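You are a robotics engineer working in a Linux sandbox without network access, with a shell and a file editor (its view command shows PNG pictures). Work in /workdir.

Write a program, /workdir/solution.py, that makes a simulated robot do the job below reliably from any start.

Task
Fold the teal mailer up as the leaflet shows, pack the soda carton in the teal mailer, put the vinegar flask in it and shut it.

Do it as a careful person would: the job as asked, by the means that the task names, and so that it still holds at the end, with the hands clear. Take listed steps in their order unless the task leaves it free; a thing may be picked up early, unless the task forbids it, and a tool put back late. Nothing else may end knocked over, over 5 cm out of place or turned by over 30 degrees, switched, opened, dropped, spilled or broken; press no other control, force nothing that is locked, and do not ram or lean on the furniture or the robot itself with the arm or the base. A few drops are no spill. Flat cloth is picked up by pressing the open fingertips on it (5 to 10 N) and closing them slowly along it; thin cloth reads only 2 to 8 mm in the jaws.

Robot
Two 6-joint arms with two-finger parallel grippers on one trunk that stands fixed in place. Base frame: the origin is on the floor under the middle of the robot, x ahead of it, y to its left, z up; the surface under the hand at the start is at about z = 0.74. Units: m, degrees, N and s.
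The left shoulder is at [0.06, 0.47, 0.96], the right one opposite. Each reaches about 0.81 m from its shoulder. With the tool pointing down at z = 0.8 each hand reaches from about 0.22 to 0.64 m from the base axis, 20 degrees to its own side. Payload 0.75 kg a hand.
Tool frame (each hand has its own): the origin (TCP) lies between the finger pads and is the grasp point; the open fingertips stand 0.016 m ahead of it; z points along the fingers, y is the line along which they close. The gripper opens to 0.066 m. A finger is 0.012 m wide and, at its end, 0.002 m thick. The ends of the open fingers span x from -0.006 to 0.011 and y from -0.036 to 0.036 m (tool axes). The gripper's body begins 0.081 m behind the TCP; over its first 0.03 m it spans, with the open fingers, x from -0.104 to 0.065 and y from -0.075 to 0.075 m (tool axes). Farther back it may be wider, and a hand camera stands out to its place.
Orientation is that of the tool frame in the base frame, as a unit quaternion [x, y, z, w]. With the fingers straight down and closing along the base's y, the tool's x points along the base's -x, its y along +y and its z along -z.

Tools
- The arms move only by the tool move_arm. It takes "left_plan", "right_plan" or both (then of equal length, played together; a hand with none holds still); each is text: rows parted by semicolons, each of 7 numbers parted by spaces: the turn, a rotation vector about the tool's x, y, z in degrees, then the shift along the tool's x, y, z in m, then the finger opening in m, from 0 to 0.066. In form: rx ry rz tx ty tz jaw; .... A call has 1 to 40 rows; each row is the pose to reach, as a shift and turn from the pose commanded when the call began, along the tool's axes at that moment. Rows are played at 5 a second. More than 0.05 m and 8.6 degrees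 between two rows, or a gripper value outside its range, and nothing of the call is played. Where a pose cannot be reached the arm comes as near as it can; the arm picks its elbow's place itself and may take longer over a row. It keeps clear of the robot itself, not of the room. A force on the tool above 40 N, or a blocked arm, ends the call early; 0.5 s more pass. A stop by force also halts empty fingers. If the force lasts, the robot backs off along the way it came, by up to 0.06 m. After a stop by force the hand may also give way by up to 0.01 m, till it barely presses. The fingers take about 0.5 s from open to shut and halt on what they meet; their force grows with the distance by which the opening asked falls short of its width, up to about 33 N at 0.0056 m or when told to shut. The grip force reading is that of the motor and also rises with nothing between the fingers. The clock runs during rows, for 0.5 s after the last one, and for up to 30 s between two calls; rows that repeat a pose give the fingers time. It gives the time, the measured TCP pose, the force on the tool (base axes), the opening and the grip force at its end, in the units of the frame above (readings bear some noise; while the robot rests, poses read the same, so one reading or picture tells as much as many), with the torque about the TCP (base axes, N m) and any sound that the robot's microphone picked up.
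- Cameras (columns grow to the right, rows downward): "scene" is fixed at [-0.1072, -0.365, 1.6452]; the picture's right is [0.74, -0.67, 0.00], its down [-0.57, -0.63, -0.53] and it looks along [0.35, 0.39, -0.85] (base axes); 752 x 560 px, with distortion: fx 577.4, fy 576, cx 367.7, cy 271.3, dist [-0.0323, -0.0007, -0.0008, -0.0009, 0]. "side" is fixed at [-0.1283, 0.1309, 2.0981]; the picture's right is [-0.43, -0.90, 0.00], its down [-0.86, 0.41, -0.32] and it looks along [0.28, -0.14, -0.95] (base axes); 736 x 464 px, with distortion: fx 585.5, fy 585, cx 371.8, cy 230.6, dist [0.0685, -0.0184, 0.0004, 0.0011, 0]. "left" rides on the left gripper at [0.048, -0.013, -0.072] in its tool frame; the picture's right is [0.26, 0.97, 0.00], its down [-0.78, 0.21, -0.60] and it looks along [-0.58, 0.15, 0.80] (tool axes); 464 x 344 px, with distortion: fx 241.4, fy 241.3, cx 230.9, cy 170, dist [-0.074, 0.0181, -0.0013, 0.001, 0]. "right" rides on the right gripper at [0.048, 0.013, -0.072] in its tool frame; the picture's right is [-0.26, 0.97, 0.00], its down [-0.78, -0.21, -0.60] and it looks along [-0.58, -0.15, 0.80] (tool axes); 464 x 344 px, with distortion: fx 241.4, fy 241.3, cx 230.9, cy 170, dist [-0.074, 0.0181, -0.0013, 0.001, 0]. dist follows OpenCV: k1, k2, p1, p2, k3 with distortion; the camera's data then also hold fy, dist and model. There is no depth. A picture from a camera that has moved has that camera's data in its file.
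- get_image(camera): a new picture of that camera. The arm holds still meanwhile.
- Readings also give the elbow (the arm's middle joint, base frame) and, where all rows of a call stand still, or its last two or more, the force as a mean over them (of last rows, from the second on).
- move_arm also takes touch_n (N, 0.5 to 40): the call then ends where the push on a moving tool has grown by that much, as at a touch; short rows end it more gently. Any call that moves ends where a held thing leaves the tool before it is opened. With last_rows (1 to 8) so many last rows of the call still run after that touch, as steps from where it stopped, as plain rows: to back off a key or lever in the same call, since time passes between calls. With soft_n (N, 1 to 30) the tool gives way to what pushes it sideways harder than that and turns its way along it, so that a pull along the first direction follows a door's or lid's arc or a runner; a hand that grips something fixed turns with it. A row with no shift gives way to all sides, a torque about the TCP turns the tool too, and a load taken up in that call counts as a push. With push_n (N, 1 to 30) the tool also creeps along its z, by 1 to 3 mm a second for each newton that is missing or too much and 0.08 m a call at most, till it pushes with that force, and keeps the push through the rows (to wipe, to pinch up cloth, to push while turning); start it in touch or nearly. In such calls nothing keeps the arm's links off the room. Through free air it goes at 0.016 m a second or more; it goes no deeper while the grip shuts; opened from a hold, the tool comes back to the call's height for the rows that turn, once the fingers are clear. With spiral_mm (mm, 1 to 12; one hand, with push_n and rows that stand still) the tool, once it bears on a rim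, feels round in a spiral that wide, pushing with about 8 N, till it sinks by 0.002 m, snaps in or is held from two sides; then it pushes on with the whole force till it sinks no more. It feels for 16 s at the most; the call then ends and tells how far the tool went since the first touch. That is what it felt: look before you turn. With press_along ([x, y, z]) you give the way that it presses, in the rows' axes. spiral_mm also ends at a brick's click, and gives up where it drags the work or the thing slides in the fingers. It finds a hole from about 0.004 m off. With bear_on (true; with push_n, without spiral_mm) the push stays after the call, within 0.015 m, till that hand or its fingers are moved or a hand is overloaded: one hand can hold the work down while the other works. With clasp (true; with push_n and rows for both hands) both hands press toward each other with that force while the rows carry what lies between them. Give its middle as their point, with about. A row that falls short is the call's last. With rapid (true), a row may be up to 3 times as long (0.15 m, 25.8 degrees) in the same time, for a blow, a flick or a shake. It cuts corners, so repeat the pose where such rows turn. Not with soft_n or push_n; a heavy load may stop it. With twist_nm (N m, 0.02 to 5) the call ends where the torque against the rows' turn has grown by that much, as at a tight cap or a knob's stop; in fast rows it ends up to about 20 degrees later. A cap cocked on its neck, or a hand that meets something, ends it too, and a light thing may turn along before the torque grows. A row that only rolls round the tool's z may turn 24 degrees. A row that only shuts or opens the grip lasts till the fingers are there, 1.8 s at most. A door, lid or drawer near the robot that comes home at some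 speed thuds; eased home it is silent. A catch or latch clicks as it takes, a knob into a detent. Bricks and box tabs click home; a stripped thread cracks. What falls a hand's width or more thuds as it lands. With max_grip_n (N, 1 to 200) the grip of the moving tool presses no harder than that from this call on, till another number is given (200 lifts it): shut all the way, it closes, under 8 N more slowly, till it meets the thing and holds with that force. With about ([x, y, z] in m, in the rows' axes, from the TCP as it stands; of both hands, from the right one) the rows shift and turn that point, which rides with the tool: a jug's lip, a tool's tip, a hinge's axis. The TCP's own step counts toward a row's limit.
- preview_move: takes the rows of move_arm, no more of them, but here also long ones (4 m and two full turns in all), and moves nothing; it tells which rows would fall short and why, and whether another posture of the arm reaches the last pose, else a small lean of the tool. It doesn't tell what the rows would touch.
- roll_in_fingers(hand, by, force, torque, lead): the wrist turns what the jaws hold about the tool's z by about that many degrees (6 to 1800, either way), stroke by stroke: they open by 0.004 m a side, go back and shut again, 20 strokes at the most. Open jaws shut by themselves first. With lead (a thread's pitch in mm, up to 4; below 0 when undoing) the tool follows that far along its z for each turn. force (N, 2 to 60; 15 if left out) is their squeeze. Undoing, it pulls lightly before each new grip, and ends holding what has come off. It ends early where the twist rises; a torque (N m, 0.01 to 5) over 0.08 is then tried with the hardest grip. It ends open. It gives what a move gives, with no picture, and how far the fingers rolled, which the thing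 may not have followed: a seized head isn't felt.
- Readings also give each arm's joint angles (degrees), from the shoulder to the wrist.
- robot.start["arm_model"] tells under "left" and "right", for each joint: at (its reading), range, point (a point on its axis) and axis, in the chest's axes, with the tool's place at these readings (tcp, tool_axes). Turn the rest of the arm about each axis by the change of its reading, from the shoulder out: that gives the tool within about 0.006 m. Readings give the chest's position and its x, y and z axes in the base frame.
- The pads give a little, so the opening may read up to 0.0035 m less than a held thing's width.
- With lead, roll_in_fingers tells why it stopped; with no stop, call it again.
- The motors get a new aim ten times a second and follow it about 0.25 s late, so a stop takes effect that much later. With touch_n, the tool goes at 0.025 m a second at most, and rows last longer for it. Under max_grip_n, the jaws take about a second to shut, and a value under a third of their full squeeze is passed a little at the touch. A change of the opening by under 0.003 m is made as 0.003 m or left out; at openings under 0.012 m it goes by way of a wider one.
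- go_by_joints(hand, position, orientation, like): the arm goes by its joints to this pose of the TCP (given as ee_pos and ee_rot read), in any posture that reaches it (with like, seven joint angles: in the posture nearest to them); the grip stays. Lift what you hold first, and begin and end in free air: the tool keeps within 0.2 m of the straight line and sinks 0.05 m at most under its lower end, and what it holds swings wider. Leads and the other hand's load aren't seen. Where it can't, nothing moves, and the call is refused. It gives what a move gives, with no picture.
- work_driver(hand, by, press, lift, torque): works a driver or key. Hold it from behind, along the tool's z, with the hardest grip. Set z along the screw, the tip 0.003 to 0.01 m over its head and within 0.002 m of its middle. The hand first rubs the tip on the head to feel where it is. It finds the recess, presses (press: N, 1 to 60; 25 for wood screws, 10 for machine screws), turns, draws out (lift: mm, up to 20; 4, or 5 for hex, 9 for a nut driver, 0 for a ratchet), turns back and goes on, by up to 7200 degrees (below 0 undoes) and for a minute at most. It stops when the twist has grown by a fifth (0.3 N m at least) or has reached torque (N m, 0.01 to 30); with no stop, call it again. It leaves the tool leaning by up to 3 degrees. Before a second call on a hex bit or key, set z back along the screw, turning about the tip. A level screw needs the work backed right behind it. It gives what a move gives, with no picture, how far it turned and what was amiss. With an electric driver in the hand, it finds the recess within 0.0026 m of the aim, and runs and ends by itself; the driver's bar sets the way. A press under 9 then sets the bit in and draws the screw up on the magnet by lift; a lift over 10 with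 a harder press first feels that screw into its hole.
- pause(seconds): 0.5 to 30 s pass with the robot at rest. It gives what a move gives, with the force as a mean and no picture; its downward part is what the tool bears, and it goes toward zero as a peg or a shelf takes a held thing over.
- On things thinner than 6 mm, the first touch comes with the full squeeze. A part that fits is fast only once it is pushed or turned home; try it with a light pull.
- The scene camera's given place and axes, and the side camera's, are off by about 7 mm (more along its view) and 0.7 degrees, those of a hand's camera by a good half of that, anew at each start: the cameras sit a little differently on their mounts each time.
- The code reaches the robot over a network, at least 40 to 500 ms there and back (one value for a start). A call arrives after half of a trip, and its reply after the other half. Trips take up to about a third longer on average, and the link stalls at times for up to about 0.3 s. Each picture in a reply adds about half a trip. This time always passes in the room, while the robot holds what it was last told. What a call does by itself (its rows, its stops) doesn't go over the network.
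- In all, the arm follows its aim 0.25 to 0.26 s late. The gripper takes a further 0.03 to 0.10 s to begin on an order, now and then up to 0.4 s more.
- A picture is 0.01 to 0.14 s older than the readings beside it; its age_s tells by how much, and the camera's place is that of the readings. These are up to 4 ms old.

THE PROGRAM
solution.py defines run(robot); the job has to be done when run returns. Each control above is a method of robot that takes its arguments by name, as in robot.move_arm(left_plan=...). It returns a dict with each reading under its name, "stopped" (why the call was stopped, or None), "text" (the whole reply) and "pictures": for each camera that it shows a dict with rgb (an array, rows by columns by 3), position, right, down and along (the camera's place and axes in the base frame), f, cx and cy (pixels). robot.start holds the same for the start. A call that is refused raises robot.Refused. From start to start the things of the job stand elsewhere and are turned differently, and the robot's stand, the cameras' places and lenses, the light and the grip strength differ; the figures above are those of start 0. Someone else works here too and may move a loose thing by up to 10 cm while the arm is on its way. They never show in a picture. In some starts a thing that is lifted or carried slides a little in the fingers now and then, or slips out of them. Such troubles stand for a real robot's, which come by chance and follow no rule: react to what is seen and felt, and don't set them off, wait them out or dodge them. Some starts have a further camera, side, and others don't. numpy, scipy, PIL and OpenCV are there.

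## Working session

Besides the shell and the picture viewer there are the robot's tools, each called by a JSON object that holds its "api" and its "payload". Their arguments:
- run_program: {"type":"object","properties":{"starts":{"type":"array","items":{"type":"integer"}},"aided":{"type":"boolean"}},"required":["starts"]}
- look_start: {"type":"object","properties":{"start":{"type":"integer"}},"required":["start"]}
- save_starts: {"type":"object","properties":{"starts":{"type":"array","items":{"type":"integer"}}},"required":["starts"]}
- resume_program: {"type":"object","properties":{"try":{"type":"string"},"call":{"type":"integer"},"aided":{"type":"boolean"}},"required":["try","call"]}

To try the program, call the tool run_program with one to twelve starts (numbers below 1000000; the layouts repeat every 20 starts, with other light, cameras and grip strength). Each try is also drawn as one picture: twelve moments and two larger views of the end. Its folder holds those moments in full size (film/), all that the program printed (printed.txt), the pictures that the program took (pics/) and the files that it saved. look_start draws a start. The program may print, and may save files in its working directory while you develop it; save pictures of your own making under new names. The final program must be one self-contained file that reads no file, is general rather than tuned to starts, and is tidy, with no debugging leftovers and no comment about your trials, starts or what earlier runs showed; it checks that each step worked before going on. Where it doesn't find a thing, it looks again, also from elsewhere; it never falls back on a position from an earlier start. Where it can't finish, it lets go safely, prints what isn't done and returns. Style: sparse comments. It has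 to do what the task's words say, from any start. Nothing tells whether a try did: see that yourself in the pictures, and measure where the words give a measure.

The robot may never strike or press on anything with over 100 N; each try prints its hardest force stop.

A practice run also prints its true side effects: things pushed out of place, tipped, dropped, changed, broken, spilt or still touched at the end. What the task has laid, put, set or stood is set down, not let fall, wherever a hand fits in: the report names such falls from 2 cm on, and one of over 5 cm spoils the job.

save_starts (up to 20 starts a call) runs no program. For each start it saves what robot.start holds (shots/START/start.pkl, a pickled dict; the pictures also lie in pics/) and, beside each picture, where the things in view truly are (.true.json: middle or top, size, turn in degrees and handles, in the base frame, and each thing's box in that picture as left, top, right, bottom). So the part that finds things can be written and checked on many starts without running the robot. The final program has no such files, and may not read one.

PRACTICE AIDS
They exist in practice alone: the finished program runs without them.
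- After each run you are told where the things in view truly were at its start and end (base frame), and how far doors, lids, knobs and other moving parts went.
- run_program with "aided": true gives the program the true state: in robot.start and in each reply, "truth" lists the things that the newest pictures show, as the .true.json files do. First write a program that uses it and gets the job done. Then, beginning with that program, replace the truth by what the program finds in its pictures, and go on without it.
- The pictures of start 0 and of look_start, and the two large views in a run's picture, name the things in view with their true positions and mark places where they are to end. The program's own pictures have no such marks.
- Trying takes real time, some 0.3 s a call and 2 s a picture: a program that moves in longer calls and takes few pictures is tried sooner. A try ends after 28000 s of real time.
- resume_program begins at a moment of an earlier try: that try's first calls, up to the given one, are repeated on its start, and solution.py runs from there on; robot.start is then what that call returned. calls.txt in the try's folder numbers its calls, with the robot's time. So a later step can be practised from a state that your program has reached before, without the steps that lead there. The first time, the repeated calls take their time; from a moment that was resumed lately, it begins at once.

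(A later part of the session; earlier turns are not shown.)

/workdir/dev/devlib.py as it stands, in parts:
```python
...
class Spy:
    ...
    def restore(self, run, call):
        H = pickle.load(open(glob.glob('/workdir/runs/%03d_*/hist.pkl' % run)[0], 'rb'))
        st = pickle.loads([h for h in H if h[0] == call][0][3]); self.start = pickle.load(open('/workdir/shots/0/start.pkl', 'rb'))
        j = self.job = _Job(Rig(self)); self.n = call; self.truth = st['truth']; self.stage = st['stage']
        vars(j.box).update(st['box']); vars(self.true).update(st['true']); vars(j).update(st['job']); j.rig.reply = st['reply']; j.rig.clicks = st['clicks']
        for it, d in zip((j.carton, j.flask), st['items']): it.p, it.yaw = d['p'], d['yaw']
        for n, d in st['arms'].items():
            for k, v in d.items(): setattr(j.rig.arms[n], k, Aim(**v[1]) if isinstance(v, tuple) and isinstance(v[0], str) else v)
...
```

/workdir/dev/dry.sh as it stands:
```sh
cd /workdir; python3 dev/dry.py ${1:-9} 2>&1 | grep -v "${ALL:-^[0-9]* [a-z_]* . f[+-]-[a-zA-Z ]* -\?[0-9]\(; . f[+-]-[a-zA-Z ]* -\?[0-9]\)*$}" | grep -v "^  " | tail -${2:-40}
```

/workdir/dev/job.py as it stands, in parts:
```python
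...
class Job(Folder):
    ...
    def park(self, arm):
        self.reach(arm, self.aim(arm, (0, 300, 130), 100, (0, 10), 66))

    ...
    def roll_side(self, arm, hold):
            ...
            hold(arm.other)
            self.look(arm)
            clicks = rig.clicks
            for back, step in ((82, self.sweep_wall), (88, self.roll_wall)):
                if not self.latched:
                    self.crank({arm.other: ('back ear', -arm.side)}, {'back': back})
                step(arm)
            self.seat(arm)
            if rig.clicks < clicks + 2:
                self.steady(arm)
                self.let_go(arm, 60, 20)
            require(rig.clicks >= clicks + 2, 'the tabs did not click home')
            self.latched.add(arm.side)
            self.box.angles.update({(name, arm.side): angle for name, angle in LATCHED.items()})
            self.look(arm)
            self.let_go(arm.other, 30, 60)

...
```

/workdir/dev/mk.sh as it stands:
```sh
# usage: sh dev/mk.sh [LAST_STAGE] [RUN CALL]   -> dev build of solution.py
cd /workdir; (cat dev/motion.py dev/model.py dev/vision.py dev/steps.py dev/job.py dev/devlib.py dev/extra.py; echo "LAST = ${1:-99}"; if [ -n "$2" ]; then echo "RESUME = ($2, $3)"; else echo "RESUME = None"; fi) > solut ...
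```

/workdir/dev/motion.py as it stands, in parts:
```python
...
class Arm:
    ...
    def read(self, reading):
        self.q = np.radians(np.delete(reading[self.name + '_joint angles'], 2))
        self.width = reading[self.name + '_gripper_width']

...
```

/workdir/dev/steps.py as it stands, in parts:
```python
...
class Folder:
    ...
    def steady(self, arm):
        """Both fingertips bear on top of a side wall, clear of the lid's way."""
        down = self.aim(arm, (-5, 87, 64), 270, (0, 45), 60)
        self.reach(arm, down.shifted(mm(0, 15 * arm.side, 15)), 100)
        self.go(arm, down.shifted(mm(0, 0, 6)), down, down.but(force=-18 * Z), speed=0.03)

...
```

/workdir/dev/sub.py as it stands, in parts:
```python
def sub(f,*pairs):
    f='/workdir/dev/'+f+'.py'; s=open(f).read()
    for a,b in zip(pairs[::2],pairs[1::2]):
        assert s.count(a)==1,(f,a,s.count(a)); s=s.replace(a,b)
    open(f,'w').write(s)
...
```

```bash
cd /workdir; cat dev/devlib.py dev/extra.py dev/dry.py dev/check.py dev/vt.py dev/sub.py dev/mont.py
```

```text
# ---------------- dev only
import sys, pickle, os, glob, traceback, time
from scipy.optimize import least_squares
np.set_printoptions(precision=1, suppress=True, linewidth=200)
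_LOG = []; _print = print
def print(*a, **k):
    if not _LOG: _LOG.append(open('log.txt', 'w'))
    _LOG[0].write(' '.join(str(x) for x in a) + '\n'); _LOG[0].flush()
    if str(a[0])[:6] in ('Trying', 'Not do', 'The ma', 'CRASH '): _print(str(a[0])[:160])
KEYS = {'teal mailer': ('base', (0, 0)), 'teal mailer front wall': ('front', (-56.5, 0)), 'teal mailer back wall': ('back', (56.5, 0)), 'teal mailer lid': ('lid', (115, 0)), 'teal mailer tuck flap': ('tuck', (225.5, 0))}
for _n, _s in SIDES.items():
    for _a, _b, _x, _y in [('front ear', 'front ear', -87, 90), ('back ear', 'back ear', 87, 90), ('lid wing', 'wing', 169, 82), ('outer wall', 'outer', 0, 93), ('wall top', 'top', 0, 152), ('inner wall', 'inner', 0, 159)]:
        KEYS[f'teal mailer {_n} {_a}'] = ((_b, _s), (_x, _y * _s))
def nm(n): return n.upper()[:5] if isinstance(n, str) else 'LR'[n[1] < 0] + ''.join(w[0] for w in n[0].split())
PLAYED = {}; _rows = Arm.rows
def _nrows(self, aims): PLAYED[self.name] = aims; return _rows(self, aims)
Arm.rows = _nrows
class Spy:
    def __init__(self, robot):
        self.robot = robot; self.n = 0; self.job = None; self.hist = []; self.truth = {}; self.shown = {}; self.stage = 0
        self.Refused = getattr(robot, 'Refused', KeyError)
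        self.start = robot.start; self.fake = getattr(robot, 'fake', 0) == 1
        self.true = Mailer([0.34, 0, 0.749]); self.note(self.start)
    def note(self, r):
        T = r.get('truth') or []
        for t in T:
            self.truth[t['name']] = t
            if t['name'] in KEYS and 'now' in t: self.true.angles[KEYS[t['name']][0]] = t['now']
        T = [t for t in T if t['name'] in KEYS]
        if len(T) < 3: return
        b = self.true
        def res(x):
            b.p[:2], b.yaw = x[:2], x[2]; F = b.frames()
            return np.ravel([(F[KEYS[t['name']][0]][0] @ mm(*KEYS[t['name']][1], 0) + F[KEYS[t['name']][0]][1] - t.get('pivot', t['centre']))[:2] for t in T]) * 1000
        res(least_squares(res, [*b.p[:2], b.yaw], loss='soft_l1', x_scale=[.001, .001, 1], max_nfev=6).x)
    def tline(self, r):
        if not self.truth: return '-'
        now = {nm(KEYS[t['name']][0]): '%d' % round(t['now']) for t in r.get('truth') or [] if 'now' in t}
        for t in r.get('truth') or []:
            if t['name'] == 'teal mailer': now['tilt'] = '%d' % t['tilt']
            if 'mailer' not in t['name'] and 'board' not in t['name'] and 'centre' in t: now[t['name'].split()[-1]] = '%s/%d/%d' % (','.join('%d' % (round(v * 500) * 2) for v in t['centre']), t.get('yaw', 0), t.get('tilt', 0))
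        now['box'] = '%.0f,%.0f,%.1f' % (*(self.true.p[:2] * 1000), round(self.true.yaw * 2) / 2)
        out = ' '.join(f'{k} {v}' for k, v in now.items() if self.shown.get(k, '0') != v); self.shown.update(now)
        return out
    def __getattr__(self, name):
        def call(**kw):
            self.save()
            try: r = getattr(self.robot, name)(**kw)
            finally: self.n += 1
            self.note(r); job = self.job
            where = [t.name for t in traceback.extract_stack()[:-1] if t.name not in ('move', 'go', 'wait', 'picture', 'views', 'logged', '<listcomp>')][-1][:10]
            if name == 'get_image':
                t = self.tline(r)
                if t and t != '-': print(self.n, 'pic', t)
                if r: pickle.dump(dict(r, last={k: v for k, v in job.rig.reply.items() if k != 'pictures'}, state=self.state(), where=where), open('p%03d.pkl' % self.n, 'wb'))
            elif 'time' in r:
                for a in job.rig.arms.values():
                    a.read(r)
                    if a.name + '_plan' in kw:
                        p, R = a.tip(); aim = PLAYED[a.name][-1]
                        f = lambda v: ','.join('%.0f' % x for x in v).replace('-0', '0')
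                        print(self.n, where, a.name[0], f((aim.p - job.box.p) @ job.box.R * 1000), 'e', f((p - aim.p) * 1000), 'F', f(r[a.name + '_wrist_force']), 'w %.1f/%.0f' % (a.width * 1000, r[a.name + '_gripper_force']), '|', self.tline(r))
            for k, v in r.items():
                if not re.match('(left|right)(_| joints)|chest|truth|pictures|text|time|taken|stopped in|stops so', k) and v is not None: print(self.n, '  !!', k, ':', v)
            self.hist.append([self.n, name, {k: v for k, v in r.items() if k != 'pictures'}, None])
            return r
        return call
    def save(self):
        if self.hist and self.hist[-1][3] is None: self.hist[-1][3] = pickle.dumps(self.state())
    def state(self):
        plain = lambda v: ('Aim', vars(v)) if isinstance(v, Aim) else v; j = self.job
        return dict(arms={n: {k: plain(v) for k, v in vars(a).items() if k != 'other'} for n, a in j.rig.arms.items()}, truth=self.truth, box=vars(j.box), true=vars(self.true), stage=self.stage,
                    job={k: v for k, v in vars(j).items() if k not in ('rig', 'box', 'carton', 'flask') and not callable(v)}, items=[vars(j.carton), vars(j.flask)], clicks=j.rig.clicks,
                    reply={k: v for k, v in j.rig.reply.items() if k != 'pictures'})
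    def restore(self, run, call):
        H = pickle.load(open(glob.glob('/workdir/runs/%03d_*/hist.pkl' % run)[0], 'rb'))
        st = pickle.loads([h for h in H if h[0] == call][0][3]); self.start = pickle.load(open('/workdir/shots/0/start.pkl', 'rb'))
        j = self.job = _Job(Rig(self)); self.n = call; self.truth = st['truth']; self.stage = st['stage']
        vars(j.box).update(st['box']); vars(self.true).update(st['true']); vars(j).update(st['job']); j.rig.reply = st['reply']; j.rig.clicks = st['clicks']
        for it, d in zip((j.carton, j.flask), st['items']): it.p, it.yaw = d['p'], d['yaw']
        for n, d in st['arms'].items():
            for k, v in d.items(): setattr(j.rig.arms[n], k, Aim(**v[1]) if isinstance(v, tuple) and isinstance(v[0], str) else v)
class Stop(Exception): pass
_Job, _run, _track, _calibrate = Job, run, track, calibrate
def run(robot):
    global Job, track, calibrate
    spy = Spy(robot)
    if RESUME: spy.restore(*RESUME)
    else: spy.job = _Job(Rig(spy))
    job = spy.job; first = spy.stage
    def logged(k, name, stage):
        if k < first: return
        spy.stage = k; spy.save(); print('==', k, name, 'after call', spy.n, 't', job.rig.reply['time'])
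        if k > LAST: raise Stop
        stage()
    job.stages = lambda: {name: partial(logged, k, name, stage) for k, (name, stage) in enumerate(_Job.stages(job).items())}
    Job = lambda rig: job
    def track(views, box, *a):
        t = time.process_time(); fit = _track(views, box, *a); T = spy.true if spy.truth else box
        print(spy.n, 'LOOK', ''.join(v.arm.name[0] for v in views), '%.0f,%.0f,%.1f' % (*fit.p[:2] * 1000, fit.yaw), 'err %.1f,%.1f,%.1f' % (*(fit.p - T.p)[:2] * 1000, fit.yaw - T.yaw), 'ag %d %.2f' % agreement(views, fit),
              *(f'{nm(n)} {fit.angles[n]:.0f}({T.angles[n]:.0f})' for n in PANELS if abs(fit.angles[n] - T.angles[n]) > 2.5 or any(n in s[0] for s in a[-1])), '%.0fs' % (time.process_time() - t))
        return fit
    def calibrate(views, box):
        fit = _calibrate(views, box)
        print(spy.n, 'CAL', fit.p * 1000, 'err', (fit.p - spy.true.p) * 1000, '%.1f' % fit.yaw, 'ag %d %.2f' % agreement(views, fit), 'min %.2f' % min(agreement([v], fit)[1] for v in views), *(f'{np.degrees(a.zero)} {a.mount[:3] * 1000}' for a in job.rig.arms.values()))
        return fit
    if 'patch' in globals(): patch(job, spy)
    try: _run(spy)
    except Stop: pass
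    except Exception:
        print('CRASH ' + ' / '.join(traceback.format_exc().splitlines()[-1:] + [f'{t.name}:{t.lineno}' for t in traceback.extract_tb(sys.exc_info()[2])][::-1]))
        if spy.fake: raise
    spy.save(); pickle.dump(spy.hist, open('hist.pkl', 'wb'))
_spot = _Job.spot
def spot(self, views, item):
    ok = _spot(self, views, item); spy = self.rig.robot; t = spy.truth.get(item.name)
    if ok: print(spy.n, 'SPOT', item.name[:4], '%.0f,%.0f,%.0f' % (*item.p[:2] * 1000, item.yaw), 'like %.2f' % likeness(views, item, np.r_[item.p, item.yaw]), 'err %.0f,%.0f,%.0f' % (*(item.p - t['centre'])[:2] * 1000, (item.yaw - t['yaw'] + 90) % 180 - 90) if t else '')
    else: print(spy.n, 'SPOT', item.name[:4], 'none')
    return ok
_Job.spot = spot
import sys, pickle, importlib.util, os, json, glob
import numpy as np, cv2
sys.path.insert(0,'/workdir/dev'); import check
from scipy.spatial.transform import Rotation
spec=importlib.util.spec_from_file_location('solution','/workdir/solution.py'); S=importlib.util.module_from_spec(spec); spec.loader.exec_module(S)
rigs=[]; oi=S.Rig.__init__
def ni(self,*a): oi(self,*a); rigs.append(self)
S.Rig.__init__=ni
played={}; orows=S.Arm.rows
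def nrows(self,aims): played[self.name]=aims; return orows(self,aims)
S.Arm.rows=nrows
DRAW=[int(x) for x in os.environ.get('DRAW','').split(',') if x]; ims=[]; told={}
class Fake:
    fake=1
    def __init__(s,n):
        s.start=pickle.load(open(f'/workdir/shots/{n}/start.pkl','rb')); s.start.pop('arm_model'); s.t=0
        s.start['truth']=[t for f in glob.glob(f'/workdir/shots/{n}/pics/*.true.json') for t in json.load(open(f))['things']]
    def move_arm(s,**k):
        r=dict(s.start); r.pop('truth'); rig=rigs[0]; spy=rig.robot; spy.box=spy.job.box; n=0
        for key,v in k.items():
            if key.endswith('_plan'):
                A=np.array([[float(x) for x in row.split()] for row in ('0 0 0 0 0 0 0;'+v).split(';')]); R=Rotation.from_rotvec(A[:,:3],degrees=True)
                assert np.degrees((R[:-1].inv()*R[1:]).magnitude()).max()<8.6 and np.linalg.norm(np.diff(A[:,3:6],axis=0),axis=1).max()<0.05, f'row too long {key} {np.degrees((R[:-1].inv()*R[1:]).magnitude())} {np.linalg.norm(np.diff(A[:,3:6],axis=0),axis=1)*1000}'
                n=len(A)-1
        for h,a in rig.arms.items():
            if h+'_plan' in k:
                Q=np.degrees([a.joints_for(x) for x in played[h]]); mg=np.minimum(Q-np.degrees(S.LIMITS[:,0]),np.degrees(S.LIMITS[:,1])-Q).min(0)
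                if Q[:,4].min()<17 or mg.min()<6 or Q[:,2].min()<35: print(spy.n+1,where(),h,'JOINTS q5min %.0f q3min %.0f margins'%(Q[:,4].min(),Q[:,2].min()),mg.round())
        if n and not os.environ.get('NOCHECK'):
            worst={}; free=any(t.name in ('reach','views','shift') for t in traceback.extract_stack())
            for i in sorted({*range(n-1,-1,-2)}):
                aims={h:(played[h][i] if h+'_plan' in k else a.aim) for h,a in rig.arms.items()}
                for key,d in check.clearances(S,aims,spy.box if i==n-1 or free else None).items(): worst[key]=min(worst.get(key,999),d)
            lim=lambda key: 2 if key[1][0]=='f' and key[2] not in ('plate',) and key[2][:5]!='right' else 20 if key[2][:5]=='right' else 10
            w={key:round(d) for key,d in worst.items() if d<lim(key) and key[2]!='base'}
            new={key:d for key,d in w.items() if told.get(key)!=d}; told.clear(); told.update(w)
            if new: print(spy.n+1,where(),'; '.join(f'{a[0]} {b}-{c} {d}' for (a,b,c),d in new.items()))
        if spy.n+1 in DRAW: ims.append(check.draw(S,{h:a.aim for h,a in rig.arms.items()},spy.box))
        s.t+=k.get('seconds') or n*0.2+0.9; r['time']=s.t
        for a in rig.arms.values():
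            aim=played[a.name][-1] if a.name+'_plan' in k else a.aim; r[a.name+'_joint angles']=np.insert(np.degrees(a.joints_for(aim)),2,0); r[a.name+'_gripper_width']=aim.jaw
        return r
    pause=move_arm
    def get_image(s,**k): return {}
def patch(job,spy):
    def views(aims,height=100,margin=5): job.rig.move({arm: arm.over(aim, job.box.at(0, 0, height)[2]) + [aim] for arm, aim in aims.items()}); return []
    def spot(views,item):
        t=spy.truth[item.name]
        if item.p is None: item.p,item.yaw=np.array([*t['centre'][:2],0.749]),t['yaw']
        return True
    sd=job.set_down
    def set_down(arm,item,aim): sd(arm,item,aim); item.p,item.yaw=aim.p-[0,0,0.007],0
    job.set_down=set_down; S.likeness=lambda v,i,x:-abs(x[0]-job.box.p[0]+0.014)
    job.views=views; job.spot=spot; S.require=lambda *a:None; S.track=lambda v,b,*a:b; S.agreement=lambda *a:(99,1); S.overlap=lambda *a:1e9
    S.search=S.calibrate=lambda *a:spy.true.folded({})
S.patch=patch
import traceback
def where(): return '/'.join([t.name for t in traceback.extract_stack() if t.name not in ('move','go','wait','call','move_arm','where','views','logged','reach','take')][-1:])
os.makedirs('/tmp/dry',exist_ok=True); os.chdir('/tmp/dry')
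f=Fake(int(sys.argv[1]) if len(sys.argv)>1 else 9)
try: S.run(f)
finally:
    if ims: cv2.imwrite('/tmp/d.png',np.vstack(ims))
print('dry ok',round(f.t),'s',rigs[0].robot.n,'calls')
"""Offline clearance model of the grippers (mm, from the fingertips; d = distance behind the tips)."""
import numpy as np, cv2
def boxpts(lo,hi,step=4):
    ax=[np.linspace(a,b,max(2,int((b-a)/step)+1)) for a,b in zip(lo,hi)]; out=[]
    for k in range(3):
        for v in (lo[k],hi[k]):
            g=list(ax); g[k]=np.array([v]); out.append(np.stack(np.meshgrid(*g,indexing='ij'),-1).reshape(-1,3))
    return np.vstack(out)
BOXES={'rail':((-35.5,-75,-121),(19.5,75,-91)),'d405':((-112.5,-22,-151),(-57.5,22,-106)),'cam':((38,-24,-105),(62.5,24,-80)),
       'mount':((-60,-18,-150),(45,18,-105)),'motor':((-25,-30,-216),(25,30,-121))}
FIX={k:boxpts(*v) for k,v in BOXES.items()}
def finger(sign,jaw):
    out=[]
    for d in np.arange(0,92,2.0):
        t=np.interp(d,[0,20,40,70,92],[2,9,18,26,28]); w=np.interp(d,[0,65,92],[4,28,28])
        for y in np.linspace(0,t,max(2,int(t/3)+1)):
            ww=w*(1-0.5*y/t) if d>10 else w
            xs=np.linspace(-ww,ww,max(3,int(ww/1.5))) if y in (0,t) else (-ww,ww)
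            out+=[(x,sign*(jaw/2+y),-d) for x in xs]
    return np.array(out)
F0={s:finger(s,0) for s in (1,-1)}
def parts(aim):
    j=aim.jaw*1000
    P=dict(FIX); P['f+']=F0[1]+[0,j/2,0]; P['f-']=F0[-1]-[0,j/2,0]
    return {k:aim.p+v@aim.R.T/1000 for k,v in P.items()}
def polydist(q,poly):
    a=poly[:,:2]; b=np.roll(a,-1,0); e=b-a; w=q[:,None,:2]-a
    t=np.clip((w*e).sum(-1)/(e*e).sum(-1),0,1); d=np.linalg.norm(w-t[...,None]*e,axis=-1).min(1)
    cross=((a[:,1]>q[:,None,1])!=(b[:,1]>q[:,None,1]))&(q[:,None,0]<a[:,0]+(q[:,None,1]-a[:,1])*e[:,0]/np.where(e[:,1]==0,1,e[:,1]))
    d[cross.sum(1)%2==1]=0
    return np.hypot(d,q[:,2])-0.0015
def boxdist(q,lo,hi):
    d=np.maximum(np.array(lo)-q,q-np.array(hi)); return np.where(d.max(1)>0,np.linalg.norm(np.maximum(d,0),axis=1),d.max(1))
def clearances(S,aims,box):
    """{(hand, part, obstacle): mm}"""
    from scipy.spatial import cKDTree
    out={}; PP={h:parts(a) for h,a in aims.items()}; F=box.frames() if box else {}
    for h,P in PP.items():
        for k,q in P.items():
            if k[0]!='f': out[h,k,'board']=q[:,2].min()-0.749
            out[h,k,'plate']=boxdist(q,(-0.3,-0.6,0.783),(0.178,0.6,0.833)).min()
            lo,hi=q.min(0),q.max(0)
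            for n,(R,p) in F.items():
                poly=S.PANELS[n][3]; W=poly@R.T+p
                if np.any(W.min(0)>hi+0.015) or np.any(W.max(0)<lo-0.015): continue
                out[h,k,n if isinstance(n,str) else n[0]+'LR'[n[1]<0]]=polydist((q-p)@R,poly).min()
    if len(PP)==2:
        for k,q in PP['left'].items():
            T=cKDTree(q[::2])
            for k2,q2 in PP['right'].items():
                if np.any(q.min(0)>q2.max(0)+0.03) or np.any(q.max(0)<q2.min(0)-0.03): continue
                out['left',k,'right '+k2]=T.query(q2[::2],distance_upper_bound=0.05)[0].min()
    return {k:v*1000 for k,v in out.items()}
def draw(S,aims,box,views=((0,90),(180,15),(270,15)),size=420,scale=900):
    ims=[]; c=box.p+[0,0,0.07]
    for az,el in views:
        n=S.turn(S.Z,az)@S.turn(S.Y,-el)@S.X; u=S.turn(S.Z,az)@S.Y; 
        if el==90: u=-S.Y
        v=np.cross(n,u); im=np.full((size,size,3),235,np.uint8)
        px=lambda P:np.stack([size/2+scale*(P-c)@u,size/2-scale*(P-c)@v],-1).round().astype(np.int32)
        items=[]
        B=np.array([[x,y,z] for x in (0.0,0.178) for y in (-.6,.6) for z in (.783,.833)])
        cv2.polylines(im,[cv2.convexHull(px(B))],True,(150,150,150))
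        for name,(R,p) in box.frames().items():
            W=S.PANELS[name][3]@R.T+p; items.append(((W@n).mean(),px(W),(170,160,40) if R[:,2]@n>0 else (110,100,20)))
        for h,a in aims.items():
            for k,q in parts(a).items(): items.append(((q@n).mean(),cv2.convexHull(px(q)),(60,60,200) if h=='right' else (60,160,60)))
        for _,p,col in sorted(items,key=lambda t:t[0]):
            ov=im.copy(); cv2.fillPoly(ov,[p],col); im=cv2.addWeighted(im,.5,ov,.5,0); cv2.polylines(im,[p],True,(0,0,0),1,cv2.LINE_AA)
        ims.append(im)
    return np.hstack(ims)
"""Offline vision test helpers."""
import pickle, glob, sys, time, os
for _f in ('motion','model','vision'): exec(compile(open(f'/workdir/dev/{_f}.py').read(),_f+'.py','exec'))
np.set_printoptions(precision=1, suppress=True, linewidth=200)
CAL9={'right':([-1.42,-0.06,-0.34,3.26,1.74,3.0],[-0.42,-0.52,3.36],[-0.08,-0.11,0.04]),'left':([-0.17,-0.67,0.28,0.92,0.14,-0.53],[3.73,2.85,-6.11],[0.56,0.01,-0.02])}
def arms9(cal=True):
    st=pickle.load(open('/workdir/shots/9/start.pkl','rb')); A={n:Arm(n,st) for n in SIDES}
    if cal:
        for n,a in A.items(): a.zero=np.radians(CAL9[n][0]); a.mount=np.r_[np.array(CAL9[n][1])/1000,np.radians(CAL9[n][2])]
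    return A
def load(f,A,margin=5):
    d=pickle.load(open(f,'rb')); cam,p=list(d['pictures'].items())[0]
    if cam not in A: return None,None
    for a in A.values(): a.read(d['last'])
    v=View(A[cam],p); o=A['left' if cam=='right' else 'right']
    v.hide(hand_parts(A[cam])[:2]+[s for s in hand_parts(o) if ((s-v.p)@v.R[:,2]).min()>0.01],margin)
    b=None
    if 'true' in d.get('state',{}):
        b=Mailer([0,0,0]); vars(b).update(d['state']['true'])
    v.d=d
    return v,b
def overlay(v,box,span=3,z=2,text=''):
    im=cv2.resize((255*(np.clip(np.dstack(v.channels),0,255)/255)**0.7)[:,:,::-1].astype(np.uint8),None,fx=z,fy=z,interpolation=cv2.INTER_CUBIC)
    px=lambda q:tuple(np.rint((np.array(q)+.5)*z-.5).astype(int).tolist())
    cv2.drawContours(im,[c*z for c in cv2.findContours(v.hidden,cv2.RETR_LIST,cv2.CHAIN_APPROX_SIMPLE)[0]],-1,(255,0,255),1)
    w,at,out=v.borders(box); m=v.match(box,span)
    for i,q in zip(w,at): cv2.circle(im,px(q),1,(0,255,255) if i in m[0] else (0,0,255),-1)
    im=np.ascontiguousarray(im[::-1,::-1]); cv2.putText(im,text,(4,14),0,0.45,(0,0,255),1); return im
def sheet(ims,cols,k=1):
    ims=[cv2.resize(i,ims[0].shape[1::-1]) for i in ims]
    while len(ims)%cols: ims.append(ims[0]*0)
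    cv2.imwrite('/tmp/a.png',cv2.resize(np.vstack([np.hstack(ims[i:i+cols]) for i in range(0,len(ims),cols)]),None,fx=k,fy=k,interpolation=cv2.INTER_AREA))
def arms_of(f):
    st=pickle.load(open('/workdir/shots/9/start.pkl','rb')); A={n:Arm(n,st) for n in SIDES}
    for n,d in pickle.load(open(f,'rb'))['state']['arms'].items():
        A[n].zero,A[n].mount,A[n].camera=d['zero'],d['mount'],d['camera']
    return A
def pic(run,n,margin=5):
    R=glob.glob('/workdir/runs/%03d_*'%run)[0]
    return load(R+'/p%03d.pkl'%n,arms_of(sorted(glob.glob(R+'/p???.pkl'))[-1]),margin)
def pics(run,start='*',where=None,margin=5,step=1):
    for R in sorted(glob.glob('/workdir/runs/%03d_start%s'%(run,start))):
        F=sorted(glob.glob(R+'/p???.pkl')); A=arms_of(F[-1])
        for f in F[::step]:
            if where and pickle.load(open(f,'rb'))['where'] not in where: continue
            v,b=load(f,A,margin); v.name=f[14:-4]; yield v,b
def itempic(v,it,x,text='',size=240):
    S=it.solids(x[:3],x[3]); P=v.pixels(np.vstack(S)); c=(P.min(0)+P.max(0))/2; z=size/(np.ptp(P,axis=0).max()*1.25)
    im=cv2.warpAffine(np.dstack(v.channels[::-1]).clip(0,255).astype(np.uint8),np.array([[z,0,size/2-z*c[0]],[0,z,size/2-z*c[1]]]),(size,size))
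    for s in S: cv2.polylines(im,[cv2.convexHull(np.int32(np.rint((v.pixels(s)-c)*z+size/2)))],True,(255,0,255))
    cv2.putText(im,text,(2,12),0,0.4,(0,0,255)); return im
def sub(f,*pairs):
    f='/workdir/dev/'+f+'.py'; s=open(f).read()
    for a,b in zip(pairs[::2],pairs[1::2]):
        assert s.count(a)==1,(f,a,s.count(a)); s=s.replace(a,b)
    open(f,'w').write(s)
def swap(f,start,end,new):
    f='/workdir/dev/'+f+'.py'; s=open(f).read(); assert s.count(start)==1,(start,s.count(start))
    a=s.index(start); b=s.index(end,a+1) if end else len(s)
    open(f,'w').write(s[:a]+new+s[b:])
import sys, pickle, glob, os
import numpy as np, cv2
# usage: mont.py run cols scale names...
run=sorted(glob.glob('/workdir/runs/%03d_*'%int(sys.argv[1])))[0] if sys.argv[1]!='last' else sorted(glob.glob('/workdir/runs/*'))[-1]
cols=int(sys.argv[2]); sc=float(sys.argv[3]); ims=[]
for n in sys.argv[4:]:
    for f in sorted(glob.glob(f'{run}/{n}.pkl'),key=os.path.getmtime) or sorted(glob.glob(f'{run}/{n}.png')):
        if f.endswith('pkl'):
            d=pickle.load(open(f,'rb')); cam,p=list(d['pictures'].items())[0]; im=p['rgb'][:,:,::-1]
        else:
            im=cv2.imread(f); cam=f.split('_')[-1][:-4]
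        if cam in('left','right'): im=im[::-1,::-1]
        W,H=int(464*sc),int(344*sc)
        k=min(W/im.shape[1],H/im.shape[0])
        im=cv2.resize(np.ascontiguousarray(im),None,fx=k,fy=k,interpolation=cv2.INTER_AREA if k<1 else cv2.INTER_CUBIC)
        im=(255*(im/255.)**0.7).astype(np.uint8)
        o=np.zeros((H,W,3),np.uint8); o[:im.shape[0],:im.shape[1]]=im[:H,:W]
        cv2.putText(o,os.path.basename(f)[:-4],(4,14),0,0.5,(0,255,255),1); ims.append(o)
while len(ims)%cols: ims.append(ims[0]*0)
cv2.imwrite('/tmp/a.png',np.vstack([np.hstack(ims[i:i+cols]) for i in range(0,len(ims),cols)]))
```

```bash
cd /workdir; sh dev/mk.sh; time sh dev/dry.sh 18 30
```

```text
94 pin r rail-back earR 8
145 steady l rail-tuck -1; l d405-tuck -1
147 steady l rail-wingL 4; l f+-outerL 0; l f+-topL -1; l f+-innerL 1; l f--outerL 0; l f--topL -1; l f--innerL 1
203 steady r rail-tuck 7; r d405-tuck -1
205 steady r rail-wingR 5; r f+-outerR 0; r f+-topR -1; r f+-innerR 1; r f--outerR 0; r f--topR -1; r f--innerR 1
283 crank left JOINTS q5min 16 q3min 61 margins [115.  34.  48.  37.  55. 105.]
The mailer is folded, packed and shut.
dry ok 973 s 296 calls
real	0m23.885s
user	0m23.726s
sys	0m0.268s
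```

```bash
cd /workdir; python3 - <<'E'
exec(open('dev/sub.py').read())
sub('job',"""            if rig.clicks < clicks + 2:
                self.steady(arm)""","""            if rig.clicks < clicks + 2:
                self.park(arm)
                self.steady(arm)""")
sub('steps',"(-5, 87, 64), 270","(-9, 87, 64), 270")
sub('devlib',"def restore(self, run, call):","def restore(self, run, start, call):","glob.glob('/workdir/runs/%03d_*/hist.pkl' % run)[0]","'/workdir/runs/%03d_start%d/hist.pkl' % (run, start)")
E
cat > dev/mk.sh <<'E'
# usage: sh dev/mk.sh [LAST_STAGE] [RUN START CALL]   -> dev build of solution.py
cd /workdir; (cat dev/motion.py dev/model.py dev/vision.py dev/steps.py dev/job.py dev/devlib.py dev/extra.py; echo "LAST = ${1:-99}"; if [ -n "$2" ]; then echo "RESUME = ($2, $3, $4)"; else echo "RESUME = None"; fi) > solution.py; python3 -m py_compile solution.py
E
sh dev/mk.sh; sh dev/dry.sh 18 30; sh dev/dry.sh 0 30
```

```text
94 pin r rail-back earR 8
147 steady l rail-wingL 4; l f+-outerL 0; l f+-topL -1; l f+-innerL 1; l f--outerL 0; l f--topL -1; l f--innerL 1
205 steady r rail-wingR 8; r f+-outerR 0; r f+-topR -1; r f+-innerR 1; r f--outerR 0; r f--topR -1; r f--innerR 1
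283 crank left JOINTS q5min 16 q3min 61 margins [115.  34.  48.  37.  55. 105.]
The mailer is folded, packed and shut.
dry ok 975 s 296 calls
82 pin r rail-back earR 8
135 steady l rail-wingL 4; l f+-outerL 0; l f+-topL -1; l f+-innerL 1; l f--outerL 0; l f--topL -1; l f--innerL 1
193 steady r rail-wingR 8; r f+-outerR 0; r f+-topR -1; r f+-innerR 1; r f--outerR 0; r f--topR -1; r f--innerR 1
272 crank left JOINTS q5min 16 q3min 61 margins [115.  34.  48.  37.  55. 105.]
The mailer is folded, packed and shut.
dry ok 949 s 285 calls
```

```bash
cd /workdir; ls runs | tail -5; tail -3 solution.py; grep -n "self.park(arm)" dev/job.py
```

```text
048_start2
049_start0
049_start18
049_start3
049_start7
_Job.spot = spot
LAST = 99
RESUME = None
189:            self.park(arm)
209:                self.park(arm)
```

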